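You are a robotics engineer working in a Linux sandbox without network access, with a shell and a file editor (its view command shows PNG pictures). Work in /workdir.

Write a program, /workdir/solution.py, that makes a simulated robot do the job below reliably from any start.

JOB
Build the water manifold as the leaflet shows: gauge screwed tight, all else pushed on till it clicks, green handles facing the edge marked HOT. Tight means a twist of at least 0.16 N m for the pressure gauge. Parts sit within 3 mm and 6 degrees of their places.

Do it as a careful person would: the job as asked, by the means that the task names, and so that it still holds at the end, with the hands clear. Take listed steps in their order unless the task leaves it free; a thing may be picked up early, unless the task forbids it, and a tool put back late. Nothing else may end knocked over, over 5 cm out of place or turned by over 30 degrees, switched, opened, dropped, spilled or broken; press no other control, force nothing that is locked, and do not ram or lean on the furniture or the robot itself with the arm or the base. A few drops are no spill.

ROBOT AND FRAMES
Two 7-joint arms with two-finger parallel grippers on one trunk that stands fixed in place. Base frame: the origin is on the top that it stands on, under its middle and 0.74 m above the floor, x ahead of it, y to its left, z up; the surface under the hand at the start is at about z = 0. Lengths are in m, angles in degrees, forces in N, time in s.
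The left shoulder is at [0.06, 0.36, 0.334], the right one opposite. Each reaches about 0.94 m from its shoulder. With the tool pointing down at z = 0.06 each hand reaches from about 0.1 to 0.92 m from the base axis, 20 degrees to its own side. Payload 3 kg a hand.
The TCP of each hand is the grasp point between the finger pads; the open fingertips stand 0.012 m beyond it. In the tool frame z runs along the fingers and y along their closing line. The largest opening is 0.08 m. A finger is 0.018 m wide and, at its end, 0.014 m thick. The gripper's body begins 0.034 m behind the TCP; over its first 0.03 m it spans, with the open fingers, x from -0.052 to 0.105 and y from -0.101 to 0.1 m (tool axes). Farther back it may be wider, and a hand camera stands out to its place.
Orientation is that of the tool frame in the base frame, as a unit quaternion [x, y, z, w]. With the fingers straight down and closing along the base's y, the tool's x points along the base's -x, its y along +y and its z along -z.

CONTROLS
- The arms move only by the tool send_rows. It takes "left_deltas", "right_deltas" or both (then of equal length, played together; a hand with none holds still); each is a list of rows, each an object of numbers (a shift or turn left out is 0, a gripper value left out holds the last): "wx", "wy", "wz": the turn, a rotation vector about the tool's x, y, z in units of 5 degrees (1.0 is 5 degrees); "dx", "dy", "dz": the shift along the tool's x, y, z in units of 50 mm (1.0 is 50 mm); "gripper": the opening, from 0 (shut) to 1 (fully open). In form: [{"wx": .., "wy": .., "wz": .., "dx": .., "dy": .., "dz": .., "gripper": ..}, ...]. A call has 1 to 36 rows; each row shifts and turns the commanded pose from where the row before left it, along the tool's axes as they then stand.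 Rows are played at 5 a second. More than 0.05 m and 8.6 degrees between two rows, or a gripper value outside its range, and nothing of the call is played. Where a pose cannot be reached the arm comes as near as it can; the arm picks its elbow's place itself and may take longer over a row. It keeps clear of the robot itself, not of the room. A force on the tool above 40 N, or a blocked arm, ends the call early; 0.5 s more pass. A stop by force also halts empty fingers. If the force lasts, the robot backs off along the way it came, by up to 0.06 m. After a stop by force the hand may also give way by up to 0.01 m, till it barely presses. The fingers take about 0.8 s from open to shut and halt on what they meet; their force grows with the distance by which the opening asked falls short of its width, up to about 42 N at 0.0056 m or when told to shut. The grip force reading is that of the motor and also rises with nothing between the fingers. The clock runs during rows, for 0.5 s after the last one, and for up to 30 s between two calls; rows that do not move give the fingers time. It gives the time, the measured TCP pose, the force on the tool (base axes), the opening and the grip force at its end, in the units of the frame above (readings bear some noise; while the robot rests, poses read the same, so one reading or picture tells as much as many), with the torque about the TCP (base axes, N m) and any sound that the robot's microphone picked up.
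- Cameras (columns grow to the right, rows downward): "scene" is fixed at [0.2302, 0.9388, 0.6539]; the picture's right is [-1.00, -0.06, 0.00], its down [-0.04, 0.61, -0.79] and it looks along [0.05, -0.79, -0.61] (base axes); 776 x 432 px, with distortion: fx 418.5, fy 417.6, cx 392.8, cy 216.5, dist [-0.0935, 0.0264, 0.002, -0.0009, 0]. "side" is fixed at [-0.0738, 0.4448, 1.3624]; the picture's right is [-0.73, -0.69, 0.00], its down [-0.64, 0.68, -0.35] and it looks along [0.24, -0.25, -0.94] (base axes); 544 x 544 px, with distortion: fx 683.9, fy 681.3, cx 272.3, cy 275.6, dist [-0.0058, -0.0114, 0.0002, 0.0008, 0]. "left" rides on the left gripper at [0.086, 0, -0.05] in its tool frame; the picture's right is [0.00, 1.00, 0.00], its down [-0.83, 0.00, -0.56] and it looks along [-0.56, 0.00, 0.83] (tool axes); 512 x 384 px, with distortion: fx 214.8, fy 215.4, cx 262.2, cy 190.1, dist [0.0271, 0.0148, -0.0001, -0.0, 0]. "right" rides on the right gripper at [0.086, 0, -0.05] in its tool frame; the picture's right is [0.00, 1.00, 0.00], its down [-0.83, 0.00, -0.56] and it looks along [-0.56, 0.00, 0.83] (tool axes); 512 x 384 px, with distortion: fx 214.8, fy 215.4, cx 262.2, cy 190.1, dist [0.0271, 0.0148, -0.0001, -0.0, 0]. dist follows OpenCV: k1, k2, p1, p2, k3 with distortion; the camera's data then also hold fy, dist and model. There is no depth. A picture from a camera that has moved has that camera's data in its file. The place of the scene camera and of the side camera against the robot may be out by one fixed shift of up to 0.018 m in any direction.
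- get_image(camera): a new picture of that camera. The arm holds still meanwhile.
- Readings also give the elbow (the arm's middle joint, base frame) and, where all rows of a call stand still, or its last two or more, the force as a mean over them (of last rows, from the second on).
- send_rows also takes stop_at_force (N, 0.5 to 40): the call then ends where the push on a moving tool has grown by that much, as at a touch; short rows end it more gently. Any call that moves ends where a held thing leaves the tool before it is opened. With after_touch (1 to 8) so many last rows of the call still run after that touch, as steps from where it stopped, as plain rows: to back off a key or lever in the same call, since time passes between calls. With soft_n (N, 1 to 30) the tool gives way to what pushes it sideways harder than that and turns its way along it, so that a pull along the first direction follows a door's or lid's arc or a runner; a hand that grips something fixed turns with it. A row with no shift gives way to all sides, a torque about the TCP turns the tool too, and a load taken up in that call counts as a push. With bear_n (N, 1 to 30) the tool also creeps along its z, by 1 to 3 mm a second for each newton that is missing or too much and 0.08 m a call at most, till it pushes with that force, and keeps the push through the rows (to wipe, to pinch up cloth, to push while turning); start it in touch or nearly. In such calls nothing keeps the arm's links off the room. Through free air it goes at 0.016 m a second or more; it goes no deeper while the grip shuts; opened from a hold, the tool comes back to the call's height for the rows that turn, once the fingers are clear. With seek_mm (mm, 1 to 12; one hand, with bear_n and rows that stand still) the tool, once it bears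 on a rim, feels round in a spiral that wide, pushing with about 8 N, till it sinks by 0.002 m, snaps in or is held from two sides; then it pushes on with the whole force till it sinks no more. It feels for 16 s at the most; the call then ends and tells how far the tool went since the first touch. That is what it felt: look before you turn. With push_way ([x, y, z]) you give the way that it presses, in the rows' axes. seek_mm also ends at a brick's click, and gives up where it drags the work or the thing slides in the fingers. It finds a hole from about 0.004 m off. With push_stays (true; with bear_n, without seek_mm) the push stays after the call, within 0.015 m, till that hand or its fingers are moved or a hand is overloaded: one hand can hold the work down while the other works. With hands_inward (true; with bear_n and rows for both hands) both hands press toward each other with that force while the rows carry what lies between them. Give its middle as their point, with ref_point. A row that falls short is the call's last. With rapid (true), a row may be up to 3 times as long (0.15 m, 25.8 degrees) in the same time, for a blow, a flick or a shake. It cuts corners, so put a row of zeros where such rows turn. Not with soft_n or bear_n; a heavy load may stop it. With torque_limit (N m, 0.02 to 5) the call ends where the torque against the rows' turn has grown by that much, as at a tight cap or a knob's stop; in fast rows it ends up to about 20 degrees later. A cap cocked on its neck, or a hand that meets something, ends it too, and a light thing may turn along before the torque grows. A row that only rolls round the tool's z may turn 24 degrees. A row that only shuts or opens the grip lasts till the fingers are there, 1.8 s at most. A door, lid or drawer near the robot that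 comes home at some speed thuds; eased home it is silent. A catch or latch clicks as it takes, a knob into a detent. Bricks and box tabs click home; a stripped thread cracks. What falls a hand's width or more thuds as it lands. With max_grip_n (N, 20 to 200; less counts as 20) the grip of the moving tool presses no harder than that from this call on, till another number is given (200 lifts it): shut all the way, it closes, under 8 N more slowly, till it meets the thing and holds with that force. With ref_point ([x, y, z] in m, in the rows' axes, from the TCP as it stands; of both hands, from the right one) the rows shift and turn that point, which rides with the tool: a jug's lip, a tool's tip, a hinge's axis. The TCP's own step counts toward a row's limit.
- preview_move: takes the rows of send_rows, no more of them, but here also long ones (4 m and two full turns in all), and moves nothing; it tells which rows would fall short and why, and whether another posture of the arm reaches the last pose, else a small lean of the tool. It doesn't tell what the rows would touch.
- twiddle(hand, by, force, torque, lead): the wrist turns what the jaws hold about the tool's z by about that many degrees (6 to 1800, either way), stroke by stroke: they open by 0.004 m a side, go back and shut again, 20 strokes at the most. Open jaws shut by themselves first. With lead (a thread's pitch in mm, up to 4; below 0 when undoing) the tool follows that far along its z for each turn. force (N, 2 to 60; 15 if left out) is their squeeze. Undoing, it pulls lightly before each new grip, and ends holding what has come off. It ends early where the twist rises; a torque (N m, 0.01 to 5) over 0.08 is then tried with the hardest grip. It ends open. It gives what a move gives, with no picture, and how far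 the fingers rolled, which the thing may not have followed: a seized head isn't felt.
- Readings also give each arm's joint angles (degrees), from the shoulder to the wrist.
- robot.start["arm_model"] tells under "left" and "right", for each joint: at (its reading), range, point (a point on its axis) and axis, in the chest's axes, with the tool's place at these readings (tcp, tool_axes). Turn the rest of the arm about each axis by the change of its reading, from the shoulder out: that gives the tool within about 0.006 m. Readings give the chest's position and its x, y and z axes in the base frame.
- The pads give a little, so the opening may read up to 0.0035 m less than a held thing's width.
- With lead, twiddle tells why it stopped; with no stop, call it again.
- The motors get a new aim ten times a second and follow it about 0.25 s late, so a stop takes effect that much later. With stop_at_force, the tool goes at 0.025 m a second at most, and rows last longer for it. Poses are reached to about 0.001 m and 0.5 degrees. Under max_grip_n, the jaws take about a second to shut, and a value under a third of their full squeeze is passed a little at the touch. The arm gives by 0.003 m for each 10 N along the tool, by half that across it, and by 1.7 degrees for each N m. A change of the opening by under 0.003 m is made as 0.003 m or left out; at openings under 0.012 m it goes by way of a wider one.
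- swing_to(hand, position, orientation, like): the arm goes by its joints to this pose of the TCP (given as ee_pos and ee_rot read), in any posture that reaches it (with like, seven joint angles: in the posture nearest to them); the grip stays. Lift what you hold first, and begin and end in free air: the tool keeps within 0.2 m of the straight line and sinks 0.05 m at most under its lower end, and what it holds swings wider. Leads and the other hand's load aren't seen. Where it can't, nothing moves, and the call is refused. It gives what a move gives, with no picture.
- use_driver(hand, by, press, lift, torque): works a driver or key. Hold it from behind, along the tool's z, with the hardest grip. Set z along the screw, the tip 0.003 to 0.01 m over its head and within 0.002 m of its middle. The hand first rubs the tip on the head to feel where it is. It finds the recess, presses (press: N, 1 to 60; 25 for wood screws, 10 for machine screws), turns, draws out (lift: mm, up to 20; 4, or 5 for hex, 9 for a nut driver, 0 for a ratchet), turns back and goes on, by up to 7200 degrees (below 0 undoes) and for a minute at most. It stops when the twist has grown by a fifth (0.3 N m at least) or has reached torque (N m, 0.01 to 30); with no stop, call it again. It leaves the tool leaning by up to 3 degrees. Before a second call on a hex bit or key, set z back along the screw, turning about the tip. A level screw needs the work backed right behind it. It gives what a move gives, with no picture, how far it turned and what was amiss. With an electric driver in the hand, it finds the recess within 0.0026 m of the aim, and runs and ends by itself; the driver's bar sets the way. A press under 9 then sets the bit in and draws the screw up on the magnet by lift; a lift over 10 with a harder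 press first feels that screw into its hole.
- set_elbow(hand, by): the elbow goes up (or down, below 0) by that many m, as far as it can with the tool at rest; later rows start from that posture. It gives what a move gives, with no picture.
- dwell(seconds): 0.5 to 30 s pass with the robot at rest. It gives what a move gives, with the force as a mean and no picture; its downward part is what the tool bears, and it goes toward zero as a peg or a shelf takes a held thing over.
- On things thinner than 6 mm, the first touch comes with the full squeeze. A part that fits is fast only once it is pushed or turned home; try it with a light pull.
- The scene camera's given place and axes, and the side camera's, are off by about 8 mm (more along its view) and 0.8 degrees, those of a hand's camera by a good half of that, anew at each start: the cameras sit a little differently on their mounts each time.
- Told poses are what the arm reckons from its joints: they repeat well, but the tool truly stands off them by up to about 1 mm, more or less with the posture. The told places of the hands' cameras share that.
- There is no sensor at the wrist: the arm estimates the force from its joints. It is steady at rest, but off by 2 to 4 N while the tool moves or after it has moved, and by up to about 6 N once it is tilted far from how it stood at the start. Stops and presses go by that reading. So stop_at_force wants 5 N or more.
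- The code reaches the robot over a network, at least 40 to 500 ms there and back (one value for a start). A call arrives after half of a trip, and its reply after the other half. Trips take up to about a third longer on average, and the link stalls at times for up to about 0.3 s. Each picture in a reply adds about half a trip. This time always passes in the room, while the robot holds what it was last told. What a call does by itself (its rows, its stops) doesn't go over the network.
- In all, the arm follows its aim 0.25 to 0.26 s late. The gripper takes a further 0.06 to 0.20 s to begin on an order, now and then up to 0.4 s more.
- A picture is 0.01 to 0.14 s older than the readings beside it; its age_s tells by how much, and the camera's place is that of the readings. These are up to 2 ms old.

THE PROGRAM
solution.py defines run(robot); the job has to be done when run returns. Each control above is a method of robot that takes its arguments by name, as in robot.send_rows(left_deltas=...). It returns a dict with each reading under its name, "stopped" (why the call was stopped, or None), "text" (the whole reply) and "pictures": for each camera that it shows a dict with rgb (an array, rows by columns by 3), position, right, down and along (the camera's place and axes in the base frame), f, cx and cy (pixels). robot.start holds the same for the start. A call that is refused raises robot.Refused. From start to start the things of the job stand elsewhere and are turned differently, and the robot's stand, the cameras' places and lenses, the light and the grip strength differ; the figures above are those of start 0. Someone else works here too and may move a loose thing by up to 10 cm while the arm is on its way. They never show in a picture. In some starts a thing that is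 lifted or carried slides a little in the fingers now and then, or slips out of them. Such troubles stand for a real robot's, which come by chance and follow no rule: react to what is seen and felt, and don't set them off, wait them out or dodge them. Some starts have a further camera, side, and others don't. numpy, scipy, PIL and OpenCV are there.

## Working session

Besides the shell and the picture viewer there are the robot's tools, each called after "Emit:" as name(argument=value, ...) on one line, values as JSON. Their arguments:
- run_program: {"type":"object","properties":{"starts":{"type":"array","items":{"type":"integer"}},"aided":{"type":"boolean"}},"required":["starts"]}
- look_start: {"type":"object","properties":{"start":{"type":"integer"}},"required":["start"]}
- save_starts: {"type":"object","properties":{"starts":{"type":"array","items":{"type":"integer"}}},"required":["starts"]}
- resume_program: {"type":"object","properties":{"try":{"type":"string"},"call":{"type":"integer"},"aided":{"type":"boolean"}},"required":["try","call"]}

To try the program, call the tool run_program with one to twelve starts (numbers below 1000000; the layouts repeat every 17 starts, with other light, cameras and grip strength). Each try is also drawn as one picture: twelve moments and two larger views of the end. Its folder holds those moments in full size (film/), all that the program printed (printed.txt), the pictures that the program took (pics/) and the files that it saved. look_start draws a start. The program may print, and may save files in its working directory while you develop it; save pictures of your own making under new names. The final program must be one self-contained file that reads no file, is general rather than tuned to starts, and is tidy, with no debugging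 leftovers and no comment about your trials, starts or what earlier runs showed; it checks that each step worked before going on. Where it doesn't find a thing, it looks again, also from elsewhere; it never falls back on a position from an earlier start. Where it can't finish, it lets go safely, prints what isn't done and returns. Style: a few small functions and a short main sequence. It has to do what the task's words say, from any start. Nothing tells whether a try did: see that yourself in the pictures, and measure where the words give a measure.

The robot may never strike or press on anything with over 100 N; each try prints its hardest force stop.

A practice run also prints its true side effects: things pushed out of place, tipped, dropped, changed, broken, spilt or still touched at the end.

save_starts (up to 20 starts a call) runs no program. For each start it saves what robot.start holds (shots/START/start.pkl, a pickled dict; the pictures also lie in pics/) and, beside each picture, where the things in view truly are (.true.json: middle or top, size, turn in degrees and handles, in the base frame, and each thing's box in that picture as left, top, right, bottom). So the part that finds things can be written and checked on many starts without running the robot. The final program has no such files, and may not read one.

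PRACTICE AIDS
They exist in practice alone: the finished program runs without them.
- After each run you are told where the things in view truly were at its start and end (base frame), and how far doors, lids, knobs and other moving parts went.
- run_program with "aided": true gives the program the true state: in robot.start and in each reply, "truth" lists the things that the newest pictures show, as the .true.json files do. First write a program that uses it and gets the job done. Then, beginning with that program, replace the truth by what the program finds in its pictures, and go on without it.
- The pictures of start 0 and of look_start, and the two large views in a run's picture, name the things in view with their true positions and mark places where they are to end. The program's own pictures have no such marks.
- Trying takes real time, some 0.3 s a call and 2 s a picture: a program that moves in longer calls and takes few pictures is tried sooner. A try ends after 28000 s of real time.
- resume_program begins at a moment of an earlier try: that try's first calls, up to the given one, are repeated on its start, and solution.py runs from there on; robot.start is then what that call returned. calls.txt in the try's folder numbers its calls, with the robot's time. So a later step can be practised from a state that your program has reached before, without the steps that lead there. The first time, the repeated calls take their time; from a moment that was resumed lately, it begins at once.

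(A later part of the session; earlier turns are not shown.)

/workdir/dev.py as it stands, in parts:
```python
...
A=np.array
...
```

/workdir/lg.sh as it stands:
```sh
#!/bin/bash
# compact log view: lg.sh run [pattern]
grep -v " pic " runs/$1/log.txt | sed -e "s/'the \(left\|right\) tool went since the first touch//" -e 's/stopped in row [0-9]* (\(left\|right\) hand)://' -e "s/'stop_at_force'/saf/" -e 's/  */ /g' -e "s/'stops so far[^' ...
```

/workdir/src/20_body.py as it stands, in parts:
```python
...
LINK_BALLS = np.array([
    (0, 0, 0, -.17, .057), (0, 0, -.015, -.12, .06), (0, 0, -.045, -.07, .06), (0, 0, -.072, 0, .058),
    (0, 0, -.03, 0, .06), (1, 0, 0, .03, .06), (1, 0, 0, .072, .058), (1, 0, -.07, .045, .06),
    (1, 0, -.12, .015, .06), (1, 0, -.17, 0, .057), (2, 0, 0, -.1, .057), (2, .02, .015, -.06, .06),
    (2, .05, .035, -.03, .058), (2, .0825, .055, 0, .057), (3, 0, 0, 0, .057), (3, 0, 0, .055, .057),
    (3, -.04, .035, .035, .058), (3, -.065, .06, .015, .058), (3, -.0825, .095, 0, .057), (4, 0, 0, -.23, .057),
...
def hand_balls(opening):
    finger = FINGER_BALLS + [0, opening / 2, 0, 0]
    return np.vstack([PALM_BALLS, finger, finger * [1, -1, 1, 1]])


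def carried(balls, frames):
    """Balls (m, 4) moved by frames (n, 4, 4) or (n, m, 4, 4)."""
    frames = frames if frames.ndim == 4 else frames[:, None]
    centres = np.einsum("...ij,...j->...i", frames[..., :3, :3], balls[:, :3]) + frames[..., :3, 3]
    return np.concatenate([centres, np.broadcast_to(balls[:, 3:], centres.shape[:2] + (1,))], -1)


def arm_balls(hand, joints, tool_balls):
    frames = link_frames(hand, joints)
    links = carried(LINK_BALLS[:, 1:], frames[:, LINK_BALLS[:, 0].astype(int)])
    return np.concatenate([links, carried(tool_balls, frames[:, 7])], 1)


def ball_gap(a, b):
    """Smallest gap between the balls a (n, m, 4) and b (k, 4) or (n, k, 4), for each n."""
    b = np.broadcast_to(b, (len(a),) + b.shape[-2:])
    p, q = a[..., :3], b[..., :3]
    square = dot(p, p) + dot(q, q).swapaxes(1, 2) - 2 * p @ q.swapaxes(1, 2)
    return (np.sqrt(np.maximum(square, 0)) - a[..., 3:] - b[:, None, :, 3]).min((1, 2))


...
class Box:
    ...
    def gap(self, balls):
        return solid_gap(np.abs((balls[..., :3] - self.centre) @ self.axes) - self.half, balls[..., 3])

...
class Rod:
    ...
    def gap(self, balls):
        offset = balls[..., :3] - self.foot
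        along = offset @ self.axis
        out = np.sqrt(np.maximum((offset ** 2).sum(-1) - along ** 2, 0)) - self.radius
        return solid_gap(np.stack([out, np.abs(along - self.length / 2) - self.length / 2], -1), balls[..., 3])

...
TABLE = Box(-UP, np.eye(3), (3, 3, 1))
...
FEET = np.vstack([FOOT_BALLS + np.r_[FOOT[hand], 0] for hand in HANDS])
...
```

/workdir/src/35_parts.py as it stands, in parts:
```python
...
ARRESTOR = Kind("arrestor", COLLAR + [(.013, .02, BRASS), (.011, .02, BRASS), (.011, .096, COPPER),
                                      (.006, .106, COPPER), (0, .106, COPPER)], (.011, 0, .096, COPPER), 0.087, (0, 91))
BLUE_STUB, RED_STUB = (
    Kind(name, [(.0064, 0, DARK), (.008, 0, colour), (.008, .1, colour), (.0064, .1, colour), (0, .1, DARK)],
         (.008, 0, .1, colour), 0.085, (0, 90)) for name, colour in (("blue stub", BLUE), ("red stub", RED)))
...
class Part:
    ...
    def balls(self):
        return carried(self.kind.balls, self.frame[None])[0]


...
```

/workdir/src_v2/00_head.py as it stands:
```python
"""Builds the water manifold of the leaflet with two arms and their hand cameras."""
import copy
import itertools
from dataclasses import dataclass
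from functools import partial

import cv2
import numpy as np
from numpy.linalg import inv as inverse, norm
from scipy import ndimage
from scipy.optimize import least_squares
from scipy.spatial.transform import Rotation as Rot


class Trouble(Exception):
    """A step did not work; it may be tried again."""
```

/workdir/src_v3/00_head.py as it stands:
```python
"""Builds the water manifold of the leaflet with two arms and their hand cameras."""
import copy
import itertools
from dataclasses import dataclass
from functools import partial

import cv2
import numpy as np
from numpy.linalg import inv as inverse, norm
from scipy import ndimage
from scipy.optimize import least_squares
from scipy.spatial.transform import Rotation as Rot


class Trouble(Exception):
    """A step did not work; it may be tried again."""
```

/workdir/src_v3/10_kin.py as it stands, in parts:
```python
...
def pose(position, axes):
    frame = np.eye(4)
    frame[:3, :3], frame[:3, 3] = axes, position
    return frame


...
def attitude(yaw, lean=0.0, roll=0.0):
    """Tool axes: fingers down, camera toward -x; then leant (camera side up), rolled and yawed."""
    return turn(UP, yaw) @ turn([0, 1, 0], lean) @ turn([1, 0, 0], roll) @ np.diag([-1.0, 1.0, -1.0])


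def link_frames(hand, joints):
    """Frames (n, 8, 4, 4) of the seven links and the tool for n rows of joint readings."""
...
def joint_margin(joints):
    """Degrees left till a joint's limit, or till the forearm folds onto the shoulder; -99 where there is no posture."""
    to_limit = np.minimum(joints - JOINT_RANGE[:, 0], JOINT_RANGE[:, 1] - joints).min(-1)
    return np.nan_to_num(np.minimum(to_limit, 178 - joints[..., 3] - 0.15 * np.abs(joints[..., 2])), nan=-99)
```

```bash
cd /workdir && cat > t9.py <<'EOF'
from dev import *
def gaps(j,hold,k):
    j=A(j,float)[None];ld=Part(k,inverse(pose([0,0,k.grip_at],attitude(0,hold))));hb=hand_balls(2*k.body[0]);B=arm_balls('left',j,hb);L=carried(ld.balls(),link_frames('left',j)[:,7])
    far=B[:,20:];n=len(LINK_BALLS);F=link_frames('left',j)[0,7]
    print(j[0].astype(int),'tcp',F[:3,3],'| hand-foot %.3f hand-links %.3f wrist-links %.3f load-foot %.3f load-links %.3f fold %.1f elbow-table %.3f lowload %.3f'%(ball_gap(far,FEET)[0],ball_gap(B[:,n:],B[:,:11])[0],ball_gap(B[:,23:n],B[:,:11])[0],ball_gap(L,FEET)[0],ball_gap(L,B[:,:11])[0],joint_margin(j)[0],TABLE.gap(B[:,10:n])[0],TABLE.gap(L)[0]))
for j in ([13,66,-83,160,50,115,-40],[13,69,-83,160,51,116,-42],[14,75,-82,159,52,120,-45],[13,47,-87,161,42,100,-29],[13,50,-86,161,44,102,-31],[12,54,-86,162,46,104,-33]):gaps(j,30,ARRESTOR)
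for j in ([29,-6,-60,142,4,98,-17],[57,11,-95,136,9,98,-17]):gaps(j,30,RED_STUB)
EOF
python t9.py; ./lg.sh 022_start14 "^##|REFUSED" 150 | grep -v "pushed True\|## handle\|rough\|odd\|TREE\|OFF\|frames\|stock\|REFUSED" | awk '/## found|## REF/{n++; if(n>1)next} !/## found|## REF/{n=0} {print}' | tail -n +19;  ./lg.sh 022_start15 "^##|REFUSED" 150 | grep -A22 stick| grep -v "TREE\|OFF"
```

```text
[ 13  66 -83 160  50 115 -40] tcp [0.112 0.482 0.137] | hand-foot 0.054 hand-links 0.037 wrist-links 0.051 load-foot 0.029 load-links 0.064 fold 5.6 elbow-table 0.184 lowload 0.059
[ 13  69 -83 160  51 116 -42] tcp [0.108 0.485 0.135] | hand-foot 0.055 hand-links 0.037 wrist-links 0.050 load-foot 0.029 load-links 0.065 fold 5.6 elbow-table 0.186 lowload 0.057
[ 14  75 -82 159  52 120 -45] tcp [0.107 0.485 0.135] | hand-foot 0.055 hand-links 0.038 wrist-links 0.054 load-foot 0.028 load-links 0.066 fold 6.7 elbow-table 0.185 lowload 0.056
[ 13  47 -87 161  42 100 -29] tcp [0.108 0.493 0.139] | hand-foot 0.064 hand-links 0.039 wrist-links 0.055 load-foot 0.034 load-links 0.070 fold 4.0 elbow-table 0.192 lowload 0.059
[ 13  50 -86 161  44 102 -31] tcp [0.109 0.491 0.136] | hand-foot 0.062 hand-links 0.040 wrist-links 0.053 load-foot 0.034 load-links 0.070 fold 4.1 elbow-table 0.189 lowload 0.057
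[ 12  54 -86 162  46 104 -33] tcp [0.102 0.486 0.135] | hand-foot 0.055 hand-links 0.036 wrist-links 0.045 load-foot 0.028 load-links 0.065 fold 3.1 elbow-table 0.190 lowload 0.056
[ 29  -6 -60 142   4  98 -17] tcp [0.291 0.47  0.234] | hand-foot 0.205 hand-links 0.119 wrist-links 0.203 load-foot 0.162 load-links 0.159 fold 27.0 elbow-table 0.293 lowload 0.160
[ 57  11 -95 136   9  98 -17] tcp [0.303 0.53  0.24 ] | hand-foot 0.247 hand-links 0.141 wrist-links 0.226 load-foot 0.205 load-links 0.178 fold 27.8 elbow-table 0.315 lowload 0.161
## REF left [23.0, 39.0, -89.0, 157.0, 36.0, 98.0, -24.0] [12.0, 54.0, -86.0, 162.0, 46.0, 104.0, -33.0]
## TROUBLE the robot refuses the left arm's way
## put down [ 0.3 -0.193 0. ] 0.081
## slide arrestor 16.5 0.501 0.307
## load arrestor SLID TRUE [ 1. 0.1 -17.7] tilt 0
## TROUBLE the arrestor does not go into its rack
## put down [ 0.354 -0.119 0. ] 0.081
## slide arrestor -2.0 0.462 0.413
## load arrestor TRUE [-0.1 0. 2.1] tilt 1
## stick left arrestor
## hover arrestor 0.369 [ 0.354 -0.119 0. ] | est [ 353.1 -118.3 0. ] 90.0 true arrestor [ 354. -119. 53.] -100.0 0
## REF left [50.0, 71.0, -84.0, 154.0, 42.0, 120.0, -48.0] [47.0, 79.0, -81.0, 160.0, 46.0, 113.0, -57.0]
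## TROUBLE the arrestor slipped out of the left hand
## found arrestor 0.471 mid [ 75.7 540.4 12.1] axis [-0.92 -0.39 -0.05] x [ 0.04 0.03 -1. ]
## stick left arrestor
## hover arrestor 0.445 [ 0.235 -0.194 0. ] | est [ 234.3 -194.8 0. ] 90.0 true arrestor [ 235. -195. 53.] -98.0 0
## REF left [46.0, 57.0, -88.0, 158.0, 25.0, 99.0, -39.0] [45.0, 59.0, -84.0, 162.0, 40.0, 100.0, -45.0]
## TROUBLE the robot refuses the left arm's way
## put down [ 0.235 -0.194 0. ] 0.189
## slide arrestor -4.0 0.325 0.302
## load arrestor TRUE [ 1.2 -0.1 -0.3] tilt 0
## stick left red stub
## hover red stub 0.337 [0.339 0.58 0. ] | est [338.7 580. 0. ] 90.0 true ipe stub [340. 580. 50.] -90.0 0
## slide red stub -1.5 0.398 0.39
## load red stub TRUE [ 0.1 0.9 -0. ] tilt 30
## nudged [0.17 0.44 0. ] 0.486 | est [170.8 440.7 0. ] 90.0 true end stop [172. 441. 15.] -52.0 0
## put down [0.339 0.58 0. ] 0.106
## slide red stub -1.0 0.408 0.357
## load red stub TRUE [ 1.3 -0.1 0.3] tilt 0
## stick left red stub
## hover red stub 0.347 [0.339 0.58 0. ] | est [339.7 580.2 0. ] 79.9 true ipe stub [341. 580. 50.] -100.0 0
## slide red stub -0.5 0.334 0.334
## load red stub TRUE [ 1.6 -0.5 -0.1] tilt 18
## nudged [0.171 0.471 0. ] 0.509 | est [169.7 470.6 0. ] 90.0 true end stop [170. 471. 15.] -43.0 0
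## put down [0.339 0.58 0. ] 0.164
## slide red stub -0.5 0.39 0.379
## load red stub TRUE [ 0.9 -0.5 -0.1] tilt 0
## hover end stop 0.431 [0.17 0.471 0. ] | est [169.9 471.2 0. ] 90.0 true end stop [170. 471. 15.] -43.0 0
## fit left end stop on hot port 3
## slide end stop 0.5 0.477 0.457
## load end stop TRUE [-0.3 0.1 -0.1] tilt 0
## stick left red stub
## hover red stub 0.348 [0.34 0.58 0. ] | est [339.3 579.6 0. ] 90.0 true ipe stub [340. 580. 50.] -90.0 0
## slide red stub 2.0 0.44 0.416
## load red stub TRUE [-0.7 -0.5 -0.1] tilt 30
## nudged [0.169 0.38 0. ] 0.508 | est [169.6 381.4 0. ] 90.0 true end stop [171. 380. 15.] -110.0 0
## slide red stub -4.0 0.225 0.214
## load red stub TRUE [ 3.2 -1.9 0.3] tilt 30
## nudged [0.177 0.41 0. ] 0.526 | est [172.8 415.7 0. ] 90.0 true end stop [173. 415. 15.] -93.0 0
## slide red stub 11.5 0.38 0.251
## load red stub SLID TRUE [ 3.9 -0.2 -2.1] tilt 23
## nudged [0.188 0.442 0. ] 0.494 | est [186. 444.2 0. ] 90.0 true end stop [187. 443. 15.] -95.0 0
## put down [0.34 0.58 0. ] 0.041
## slide red stub 0.0 0.404 0.404
## load red stub TRUE [-1.1 -1.2 9.5] tilt 7
## hover end stop 0.412 [0.186 0.444 0. ] | est [187.4 444.2 0. ] 90.0 true end stop [187. 443. 15.] -95.0 0
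## fit left end stop on hot port 3
```

```bash
cd /workdir && ls && wc -l src/*.py && cat mk.sh && cat src/00_head.py src/10_kin.py src/20_body.py
```

```text
ba.py
bf.py
cal.pkl
dev.py
dr.py
dry.py
dump.py
e1.py
e2.py
e3.py
e4.py
e5.py
e6.py
ed.py
ev.py
fake.py
geo.py
ih.py
ih2.py
ih3.py
ih4.py
inhand.pkl
kin.py
kin2.py
kinpart.py
leaf.pkl
lg.sh
log.txt
mk.sh
mont.py
o1.txt
o2.txt
ov.py
p1.py
p2.py
p3.py
p4.py
p5.py
p5lib.py
p6.py
p7.py
p8.py
pics
plib.py
runs
short.py
shots
slides.py
solution.py
src
src_v1
src_v2
src_v3
start0
sv.py
t.py
t1.txt
t2.py
t2.txt
t3.py
t4.py
t5.py
t6.py
t7.py
t8.py
t9.py
tplan.py
v
x1.py
x2.py
x3.py
x4.py
   23 src/00_head.py
  108 src/10_kin.py
  108 src/20_body.py
  262 src/30_sight.py
  232 src/35_parts.py
  207 src/40_arm.py
  211 src/50_bench.py
  193 src/60_plan.py
  225 src/70_work.py
   76 src/80_main.py
   55 src/90_log.py
 1700 total
#!/bin/bash
# usage: mk.sh file...   (concatenate into solution.py)
cat "$@" > /workdir/solution.py
"""Builds the water manifold of the leaflet with two arms and their hand cameras."""
import copy
import itertools
from contextlib import suppress
from dataclasses import dataclass
from functools import partial

import cv2
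import numpy as np
from numpy.linalg import inv as inverse, norm
from scipy import ndimage
from scipy.optimize import least_squares
from scipy.spatial.transform import Rotation as Rot


class Trouble(Exception):
    """A step did not work; it may be tried again."""


class NoWay(Trouble):
    """An arm cannot get to a posture."""


# ---------------------------------------------------------------- kinematics

UP, FLAT = np.array([0.0, 0.0, 1.0]), np.array([1.0, 1.0, 0.0])
SIX_WAYS = np.vstack([np.eye(3), -np.eye(3)])
HANDS = ("right", "left")
MIRROR = {"left": -1, "right": 1}
FOOT = {"left": np.array([0.06, 0.36, 0.0]), "right": np.array([0.06, -0.36, 0.0])}
JOINT_RANGE = np.array([[-164, 164], [-99, 99], [-164, 164], [6, 174], [-164, 164], [-33, 179], [-209, 119]])
LINKS = [(0, .334, 0), (0, 0, -90), (0, .316, 90), (.0825, 0, 90), (-.0825, .384, -90), (0, 0, 90), (.088, 0, 90)]
TOOL_LENGTH = 0.207


def unit(v):
    return v / norm(v, axis=-1, keepdims=True)


def dot(a, b):
    return (a * b).sum(-1, keepdims=True)


def turn(axis, degrees):
    return cv2.Rodrigues(unit(np.asarray(axis, float)) * np.radians(degrees))[0]


def angle_between(a, b):
    return np.degrees(np.arccos(np.clip(unit(a) @ unit(b), -1, 1)))


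def pose(position, axes):
    frame = np.eye(4)
    frame[:3, :3], frame[:3, 3] = axes, position
    return frame


def level(point, yaw=0.0):
    return pose(point, turn(UP, yaw))


def placed(frame, points):
    return np.asarray(points) @ frame[:3, :3].T + frame[:3, 3]


def heading(way):
    return np.degrees(np.arctan2(way[1], way[0]))


def shifted(frame, by):
    return pose(frame[:3, 3] + by, frame[:3, :3])


def attitude(yaw, lean=0.0, roll=0.0):
    """Tool axes: fingers down, camera toward -x; then leant (camera side up), rolled and yawed."""
    return turn(UP, yaw) @ turn([0, 1, 0], lean) @ turn([1, 0, 0], roll) @ np.diag([-1.0, 1.0, -1.0])


def link_frames(hand, joints):
    """Frames (n, 8, 4, 4) of the seven links and the tool for n rows of joint readings."""
    side = MIRROR[hand]
    q = np.radians(np.atleast_2d(joints) * [side, 1, side, -1, side, -1, side] + [0, 0, 0, 0, 0, 180, 0])
    frame = np.tile(np.eye(4), (len(q), 1, 1))
    frame[:, :3, 3] = FOOT[hand]
    frames = []
    for (a, d, twist), c, s in zip(LINKS, np.cos(q.T), np.sin(q.T)):
        fixed, joint = np.eye(4), np.tile(np.eye(4), (len(q), 1, 1))
        fixed[:3, :3], fixed[0, 3] = turn([1, 0, 0], twist), a
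        joint[:, 0, 0], joint[:, 0, 1], joint[:, 1, 0], joint[:, 1, 1], joint[:, 2, 3] = c, -s, s, c, d
        frame = frame @ fixed @ joint
        frames.append(frame)
    tool = np.diag([-1.0, -1.0, 1.0, 1.0])
    tool[2, 3] = TOOL_LENGTH
    return np.stack(frames + [frame @ tool], 1)


def postures(hand, position, axes):
    """Joint readings that give a tool pose: one row per last-joint angle and branch, NaN where none."""
    side = MIRROR[hand]
    last = np.arange(JOINT_RANGE[6, 0] + 4, JOINT_RANGE[6, 1] - 3, 4)
    wrist_branch = np.repeat([1, 1, -1, -1], len(last))[:, None]
    shoulder_branch = np.repeat([1, -1, 1, -1], len(last))[:, None]
    q7 = np.radians(side * np.tile(last, 4))[:, None]
    x6, y6 = -np.cos(q7) * axes[:, 0] + np.sin(q7) * axes[:, 1], -axes[:, 2]
    back = FOOT[hand] + 0.334 * UP - (position + TOOL_LENGTH * y6 - 0.088 * x6)
    upper, lower = np.hypot(.316, .0825), np.hypot(.384, .0825)
    with np.errstate(invalid="ignore", divide="ignore"):
        q4 = np.arccos((upper ** 2 + lower ** 2 - dot(back, back)) / (2 * upper * lower))
        q4 += np.arctan2(.316, .0825) + np.arctan2(.384, .0825) - 2 * np.pi
        across = .0825 - .0825 * np.cos(q4) - .316 * np.sin(q4)
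        along = -.384 + .0825 * np.sin(q4) - .316 * np.cos(q4)
        a, b = dot(back, x6), dot(back, y6)
        q6 = np.arctan2(a, b) + wrist_branch * np.arccos(along / np.hypot(a, b))
        y4, x5 = np.sin(q6) * x6 + np.cos(q6) * y6, np.cos(q6) * x6 - np.sin(q6) * y6
        x4 = (back - along * y4) / across
        q5 = np.arctan2(-dot(x5, np.cross(x4, y4)), dot(x5, x4))
        x3, z3 = np.cos(q4) * x4 - np.sin(q4) * y4, np.sin(q4) * x4 + np.cos(q4) * y4
        q2 = shoulder_branch * np.arccos(np.clip(z3[:, 2:], -1, 1))
        q1 = np.arctan2(shoulder_branch * z3[:, 1:2], shoulder_branch * z3[:, :1])
        z2 = np.c_[-np.sin(q1), np.cos(q1), 0 * q1]
        q3 = np.arctan2(dot(x3, z2), dot(x3, np.cross(z2, z3)))
        q6 = (q6 + 1) % (2 * np.pi) - 1
    return np.degrees(np.c_[side * q1, q2, side * q3, -q4, side * q5, np.pi - q6, side * q7])


def joint_margin(joints):
    """Degrees left till a joint's limit, or till the forearm folds onto the shoulder; -99 where there is no posture."""
    to_limit = np.minimum(joints - JOINT_RANGE[:, 0], JOINT_RANGE[:, 1] - joints).min(-1)
    return np.nan_to_num(np.minimum(to_limit, 178 - joints[..., 3] - 0.15 * np.abs(joints[..., 2])), nan=-99)


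# ---------------------------------------------------------------- clearance

# The robot as balls (x, y, z, radius): its foot, and per link in that link's frame.
FOOT_BALLS = np.array([(0, 0, 0, .072), (0, 0, .035, .068), (0, 0, .07, .064), (0, 0, .1, .06), (0, 0, .13, .057),
                       (-.07, .03, .02, .07), (-.07, -.03, .02, .07)])
LINK_BALLS = np.array([
    (0, 0, 0, -.17, .057), (0, 0, -.015, -.12, .06), (0, 0, -.045, -.07, .06), (0, 0, -.072, 0, .058),
    (0, 0, -.03, 0, .06), (1, 0, 0, .03, .06), (1, 0, 0, .072, .058), (1, 0, -.07, .045, .06),
    (1, 0, -.12, .015, .06), (1, 0, -.17, 0, .057), (2, 0, 0, -.1, .057), (2, .02, .015, -.06, .06),
    (2, .05, .035, -.03, .058), (2, .0825, .055, 0, .057), (3, 0, 0, 0, .057), (3, 0, 0, .055, .057),
    (3, -.04, .035, .035, .058), (3, -.065, .06, .015, .058), (3, -.0825, .095, 0, .057), (4, 0, 0, -.23, .057),
    (4, 0, .035, -.18, .05), (4, 0, .06, -.13, .045), (4, 0, .07, -.09, .045), (4, 0, .075, -.045, .047),
    (4, 0, .08, 0, .05), (4, 0, .035, 0, .052), (5, 0, 0, .005, .05), (5, .045, .005, .005, .048),
    (5, .088, -.01, 0, .046), (5, .088, .038, 0, .046)])
PALM_BALLS = np.array(
    [(x, y, -.044, .01) for x in (-.01, .01) for y in np.linspace(-.092, .092, 17)]
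    + [(0, y, z, .025) for z in (-.066, -.09) for y in np.linspace(-.078, .078, 9)]
    + [(-.042, y, z, .01) for y in (-.01, .01) for z in (-.044, -.058, -.072)]
    + [(.088, 0, -.06, .02), (.065, 0, -.078, .012), (.045, 0, -.092, .012)]
    + [(0, 0, -.132, .045), (0, 0, -.165, .045), (0, .06, -.122, .03), (0, -.06, -.122, .03)])
FINGER_BALLS = np.array([(-.003, .007, .005, .007), (.003, .007, .005, .007), (0, .009, -.006, .009),
                         (0, .013, -.017, .011), (0, .017, -.028, .011)])


def hand_balls(opening):
    finger = FINGER_BALLS + [0, opening / 2, 0, 0]
    return np.vstack([PALM_BALLS, finger, finger * [1, -1, 1, 1]])


def carried(balls, frames):
    """Balls (m, 4) moved by frames (n, 4, 4) or (n, m, 4, 4)."""
    frames = frames if frames.ndim == 4 else frames[:, None]
    centres = np.einsum("...ij,...j->...i", frames[..., :3, :3], balls[:, :3]) + frames[..., :3, 3]
    return np.concatenate([centres, np.broadcast_to(balls[:, 3:], centres.shape[:2] + (1,))], -1)


def arm_balls(hand, joints, tool_balls):
    frames = link_frames(hand, joints)
    links = carried(LINK_BALLS[:, 1:], frames[:, LINK_BALLS[:, 0].astype(int)])
    return np.concatenate([links, carried(tool_balls, frames[:, 7])], 1)


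def ball_gap(a, b):
    """Smallest gap between the balls a (n, m, 4) and b (k, 4) or (n, k, 4), for each n."""
    b = np.broadcast_to(b, (len(a),) + b.shape[-2:])
    p, q = a[..., :3], b[..., :3]
    square = dot(p, p) + dot(q, q).swapaxes(1, 2) - 2 * p @ q.swapaxes(1, 2)
    return (np.sqrt(np.maximum(square, 0)) - a[..., 3:] - b[:, None, :, 3]).min((1, 2))


def solid_gap(outside, radii):
    """Smallest gap from balls to a solid, given how far their centres lie outside it along each of its axes."""
    outside = np.ascontiguousarray(np.moveaxis(outside, -1, 0))
    return (norm(np.maximum(outside, 0), axis=0) + np.minimum(outside.max(0), 0) - radii).min(-1)


@dataclass(eq=False)
class Box:
    centre: np.ndarray
    axes: np.ndarray
    half: tuple

    def gap(self, balls):
        return solid_gap(np.abs((balls[..., :3] - self.centre) @ self.axes) - self.half, balls[..., 3])

    def corners(self):
        return self.centre + (np.array(list(itertools.product((-1, 1), repeat=3))) * self.half) @ self.axes.T


@dataclass(eq=False)
class Rod:
    foot: np.ndarray
    axis: np.ndarray
    radius: float
    length: float

    def gap(self, balls):
        offset = balls[..., :3] - self.foot
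        along = offset @ self.axis
        out = np.sqrt(np.maximum((offset ** 2).sum(-1) - along ** 2, 0)) - self.radius
        return solid_gap(np.stack([out, np.abs(along - self.length / 2) - self.length / 2], -1), balls[..., 3])

    def corners(self):
        out = self.radius * unit(np.cross(self.axis, np.roll(self.axis, 1) * [1, -1, 1]))
        return np.array([self.foot + end * self.axis + turn(self.axis, spin) @ out
                         for end in (0, self.length) for spin in range(0, 360, 45)])


TABLE = Box(-UP, np.eye(3), (3, 3, 1))
TRUNK = [Box(np.array([0.0, 0.0, 0.055]), np.eye(3), (0.074, 0.026, 0.055)),
         Rod(np.array([-0.005, 0.0, 0.0]), UP, 0.05, 0.08),
         Rod(np.array([0.007, 0.0, 0.11]), unit(np.array([-0.233, 0.0, 1.0])), 0.026, 1.0)]
PEDESTALS = [Rod(FOOT[hand], UP, 0.07, 0.13) for hand in HANDS]
WORKSPACE_SIDES = [Box(np.array([0.0, y, 0.0]), np.eye(3), (3, 1, 3)) for y in (-1.62, 1.9)]
FEET = np.vstack([FOOT_BALLS + np.r_[FOOT[hand], 0] for hand in HANDS])
FOOT_ROOM, ARM_ROOM, SELF_ROOM = 0.043, 0.055, 0.02  # what the robot keeps free round itself


def room_gap(balls, solids):
    return np.min([solid.gap(balls) for solid in solids], 0)


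def room_over(points, solids, heights=(0.01,)):
    """How far the solids are from each of the points, at these heights above it."""
    spots = points[..., None, :] + np.outer(heights, UP)
    return room_gap(np.concatenate([spots, np.zeros_like(spots[..., :1])], -1), solids)
```

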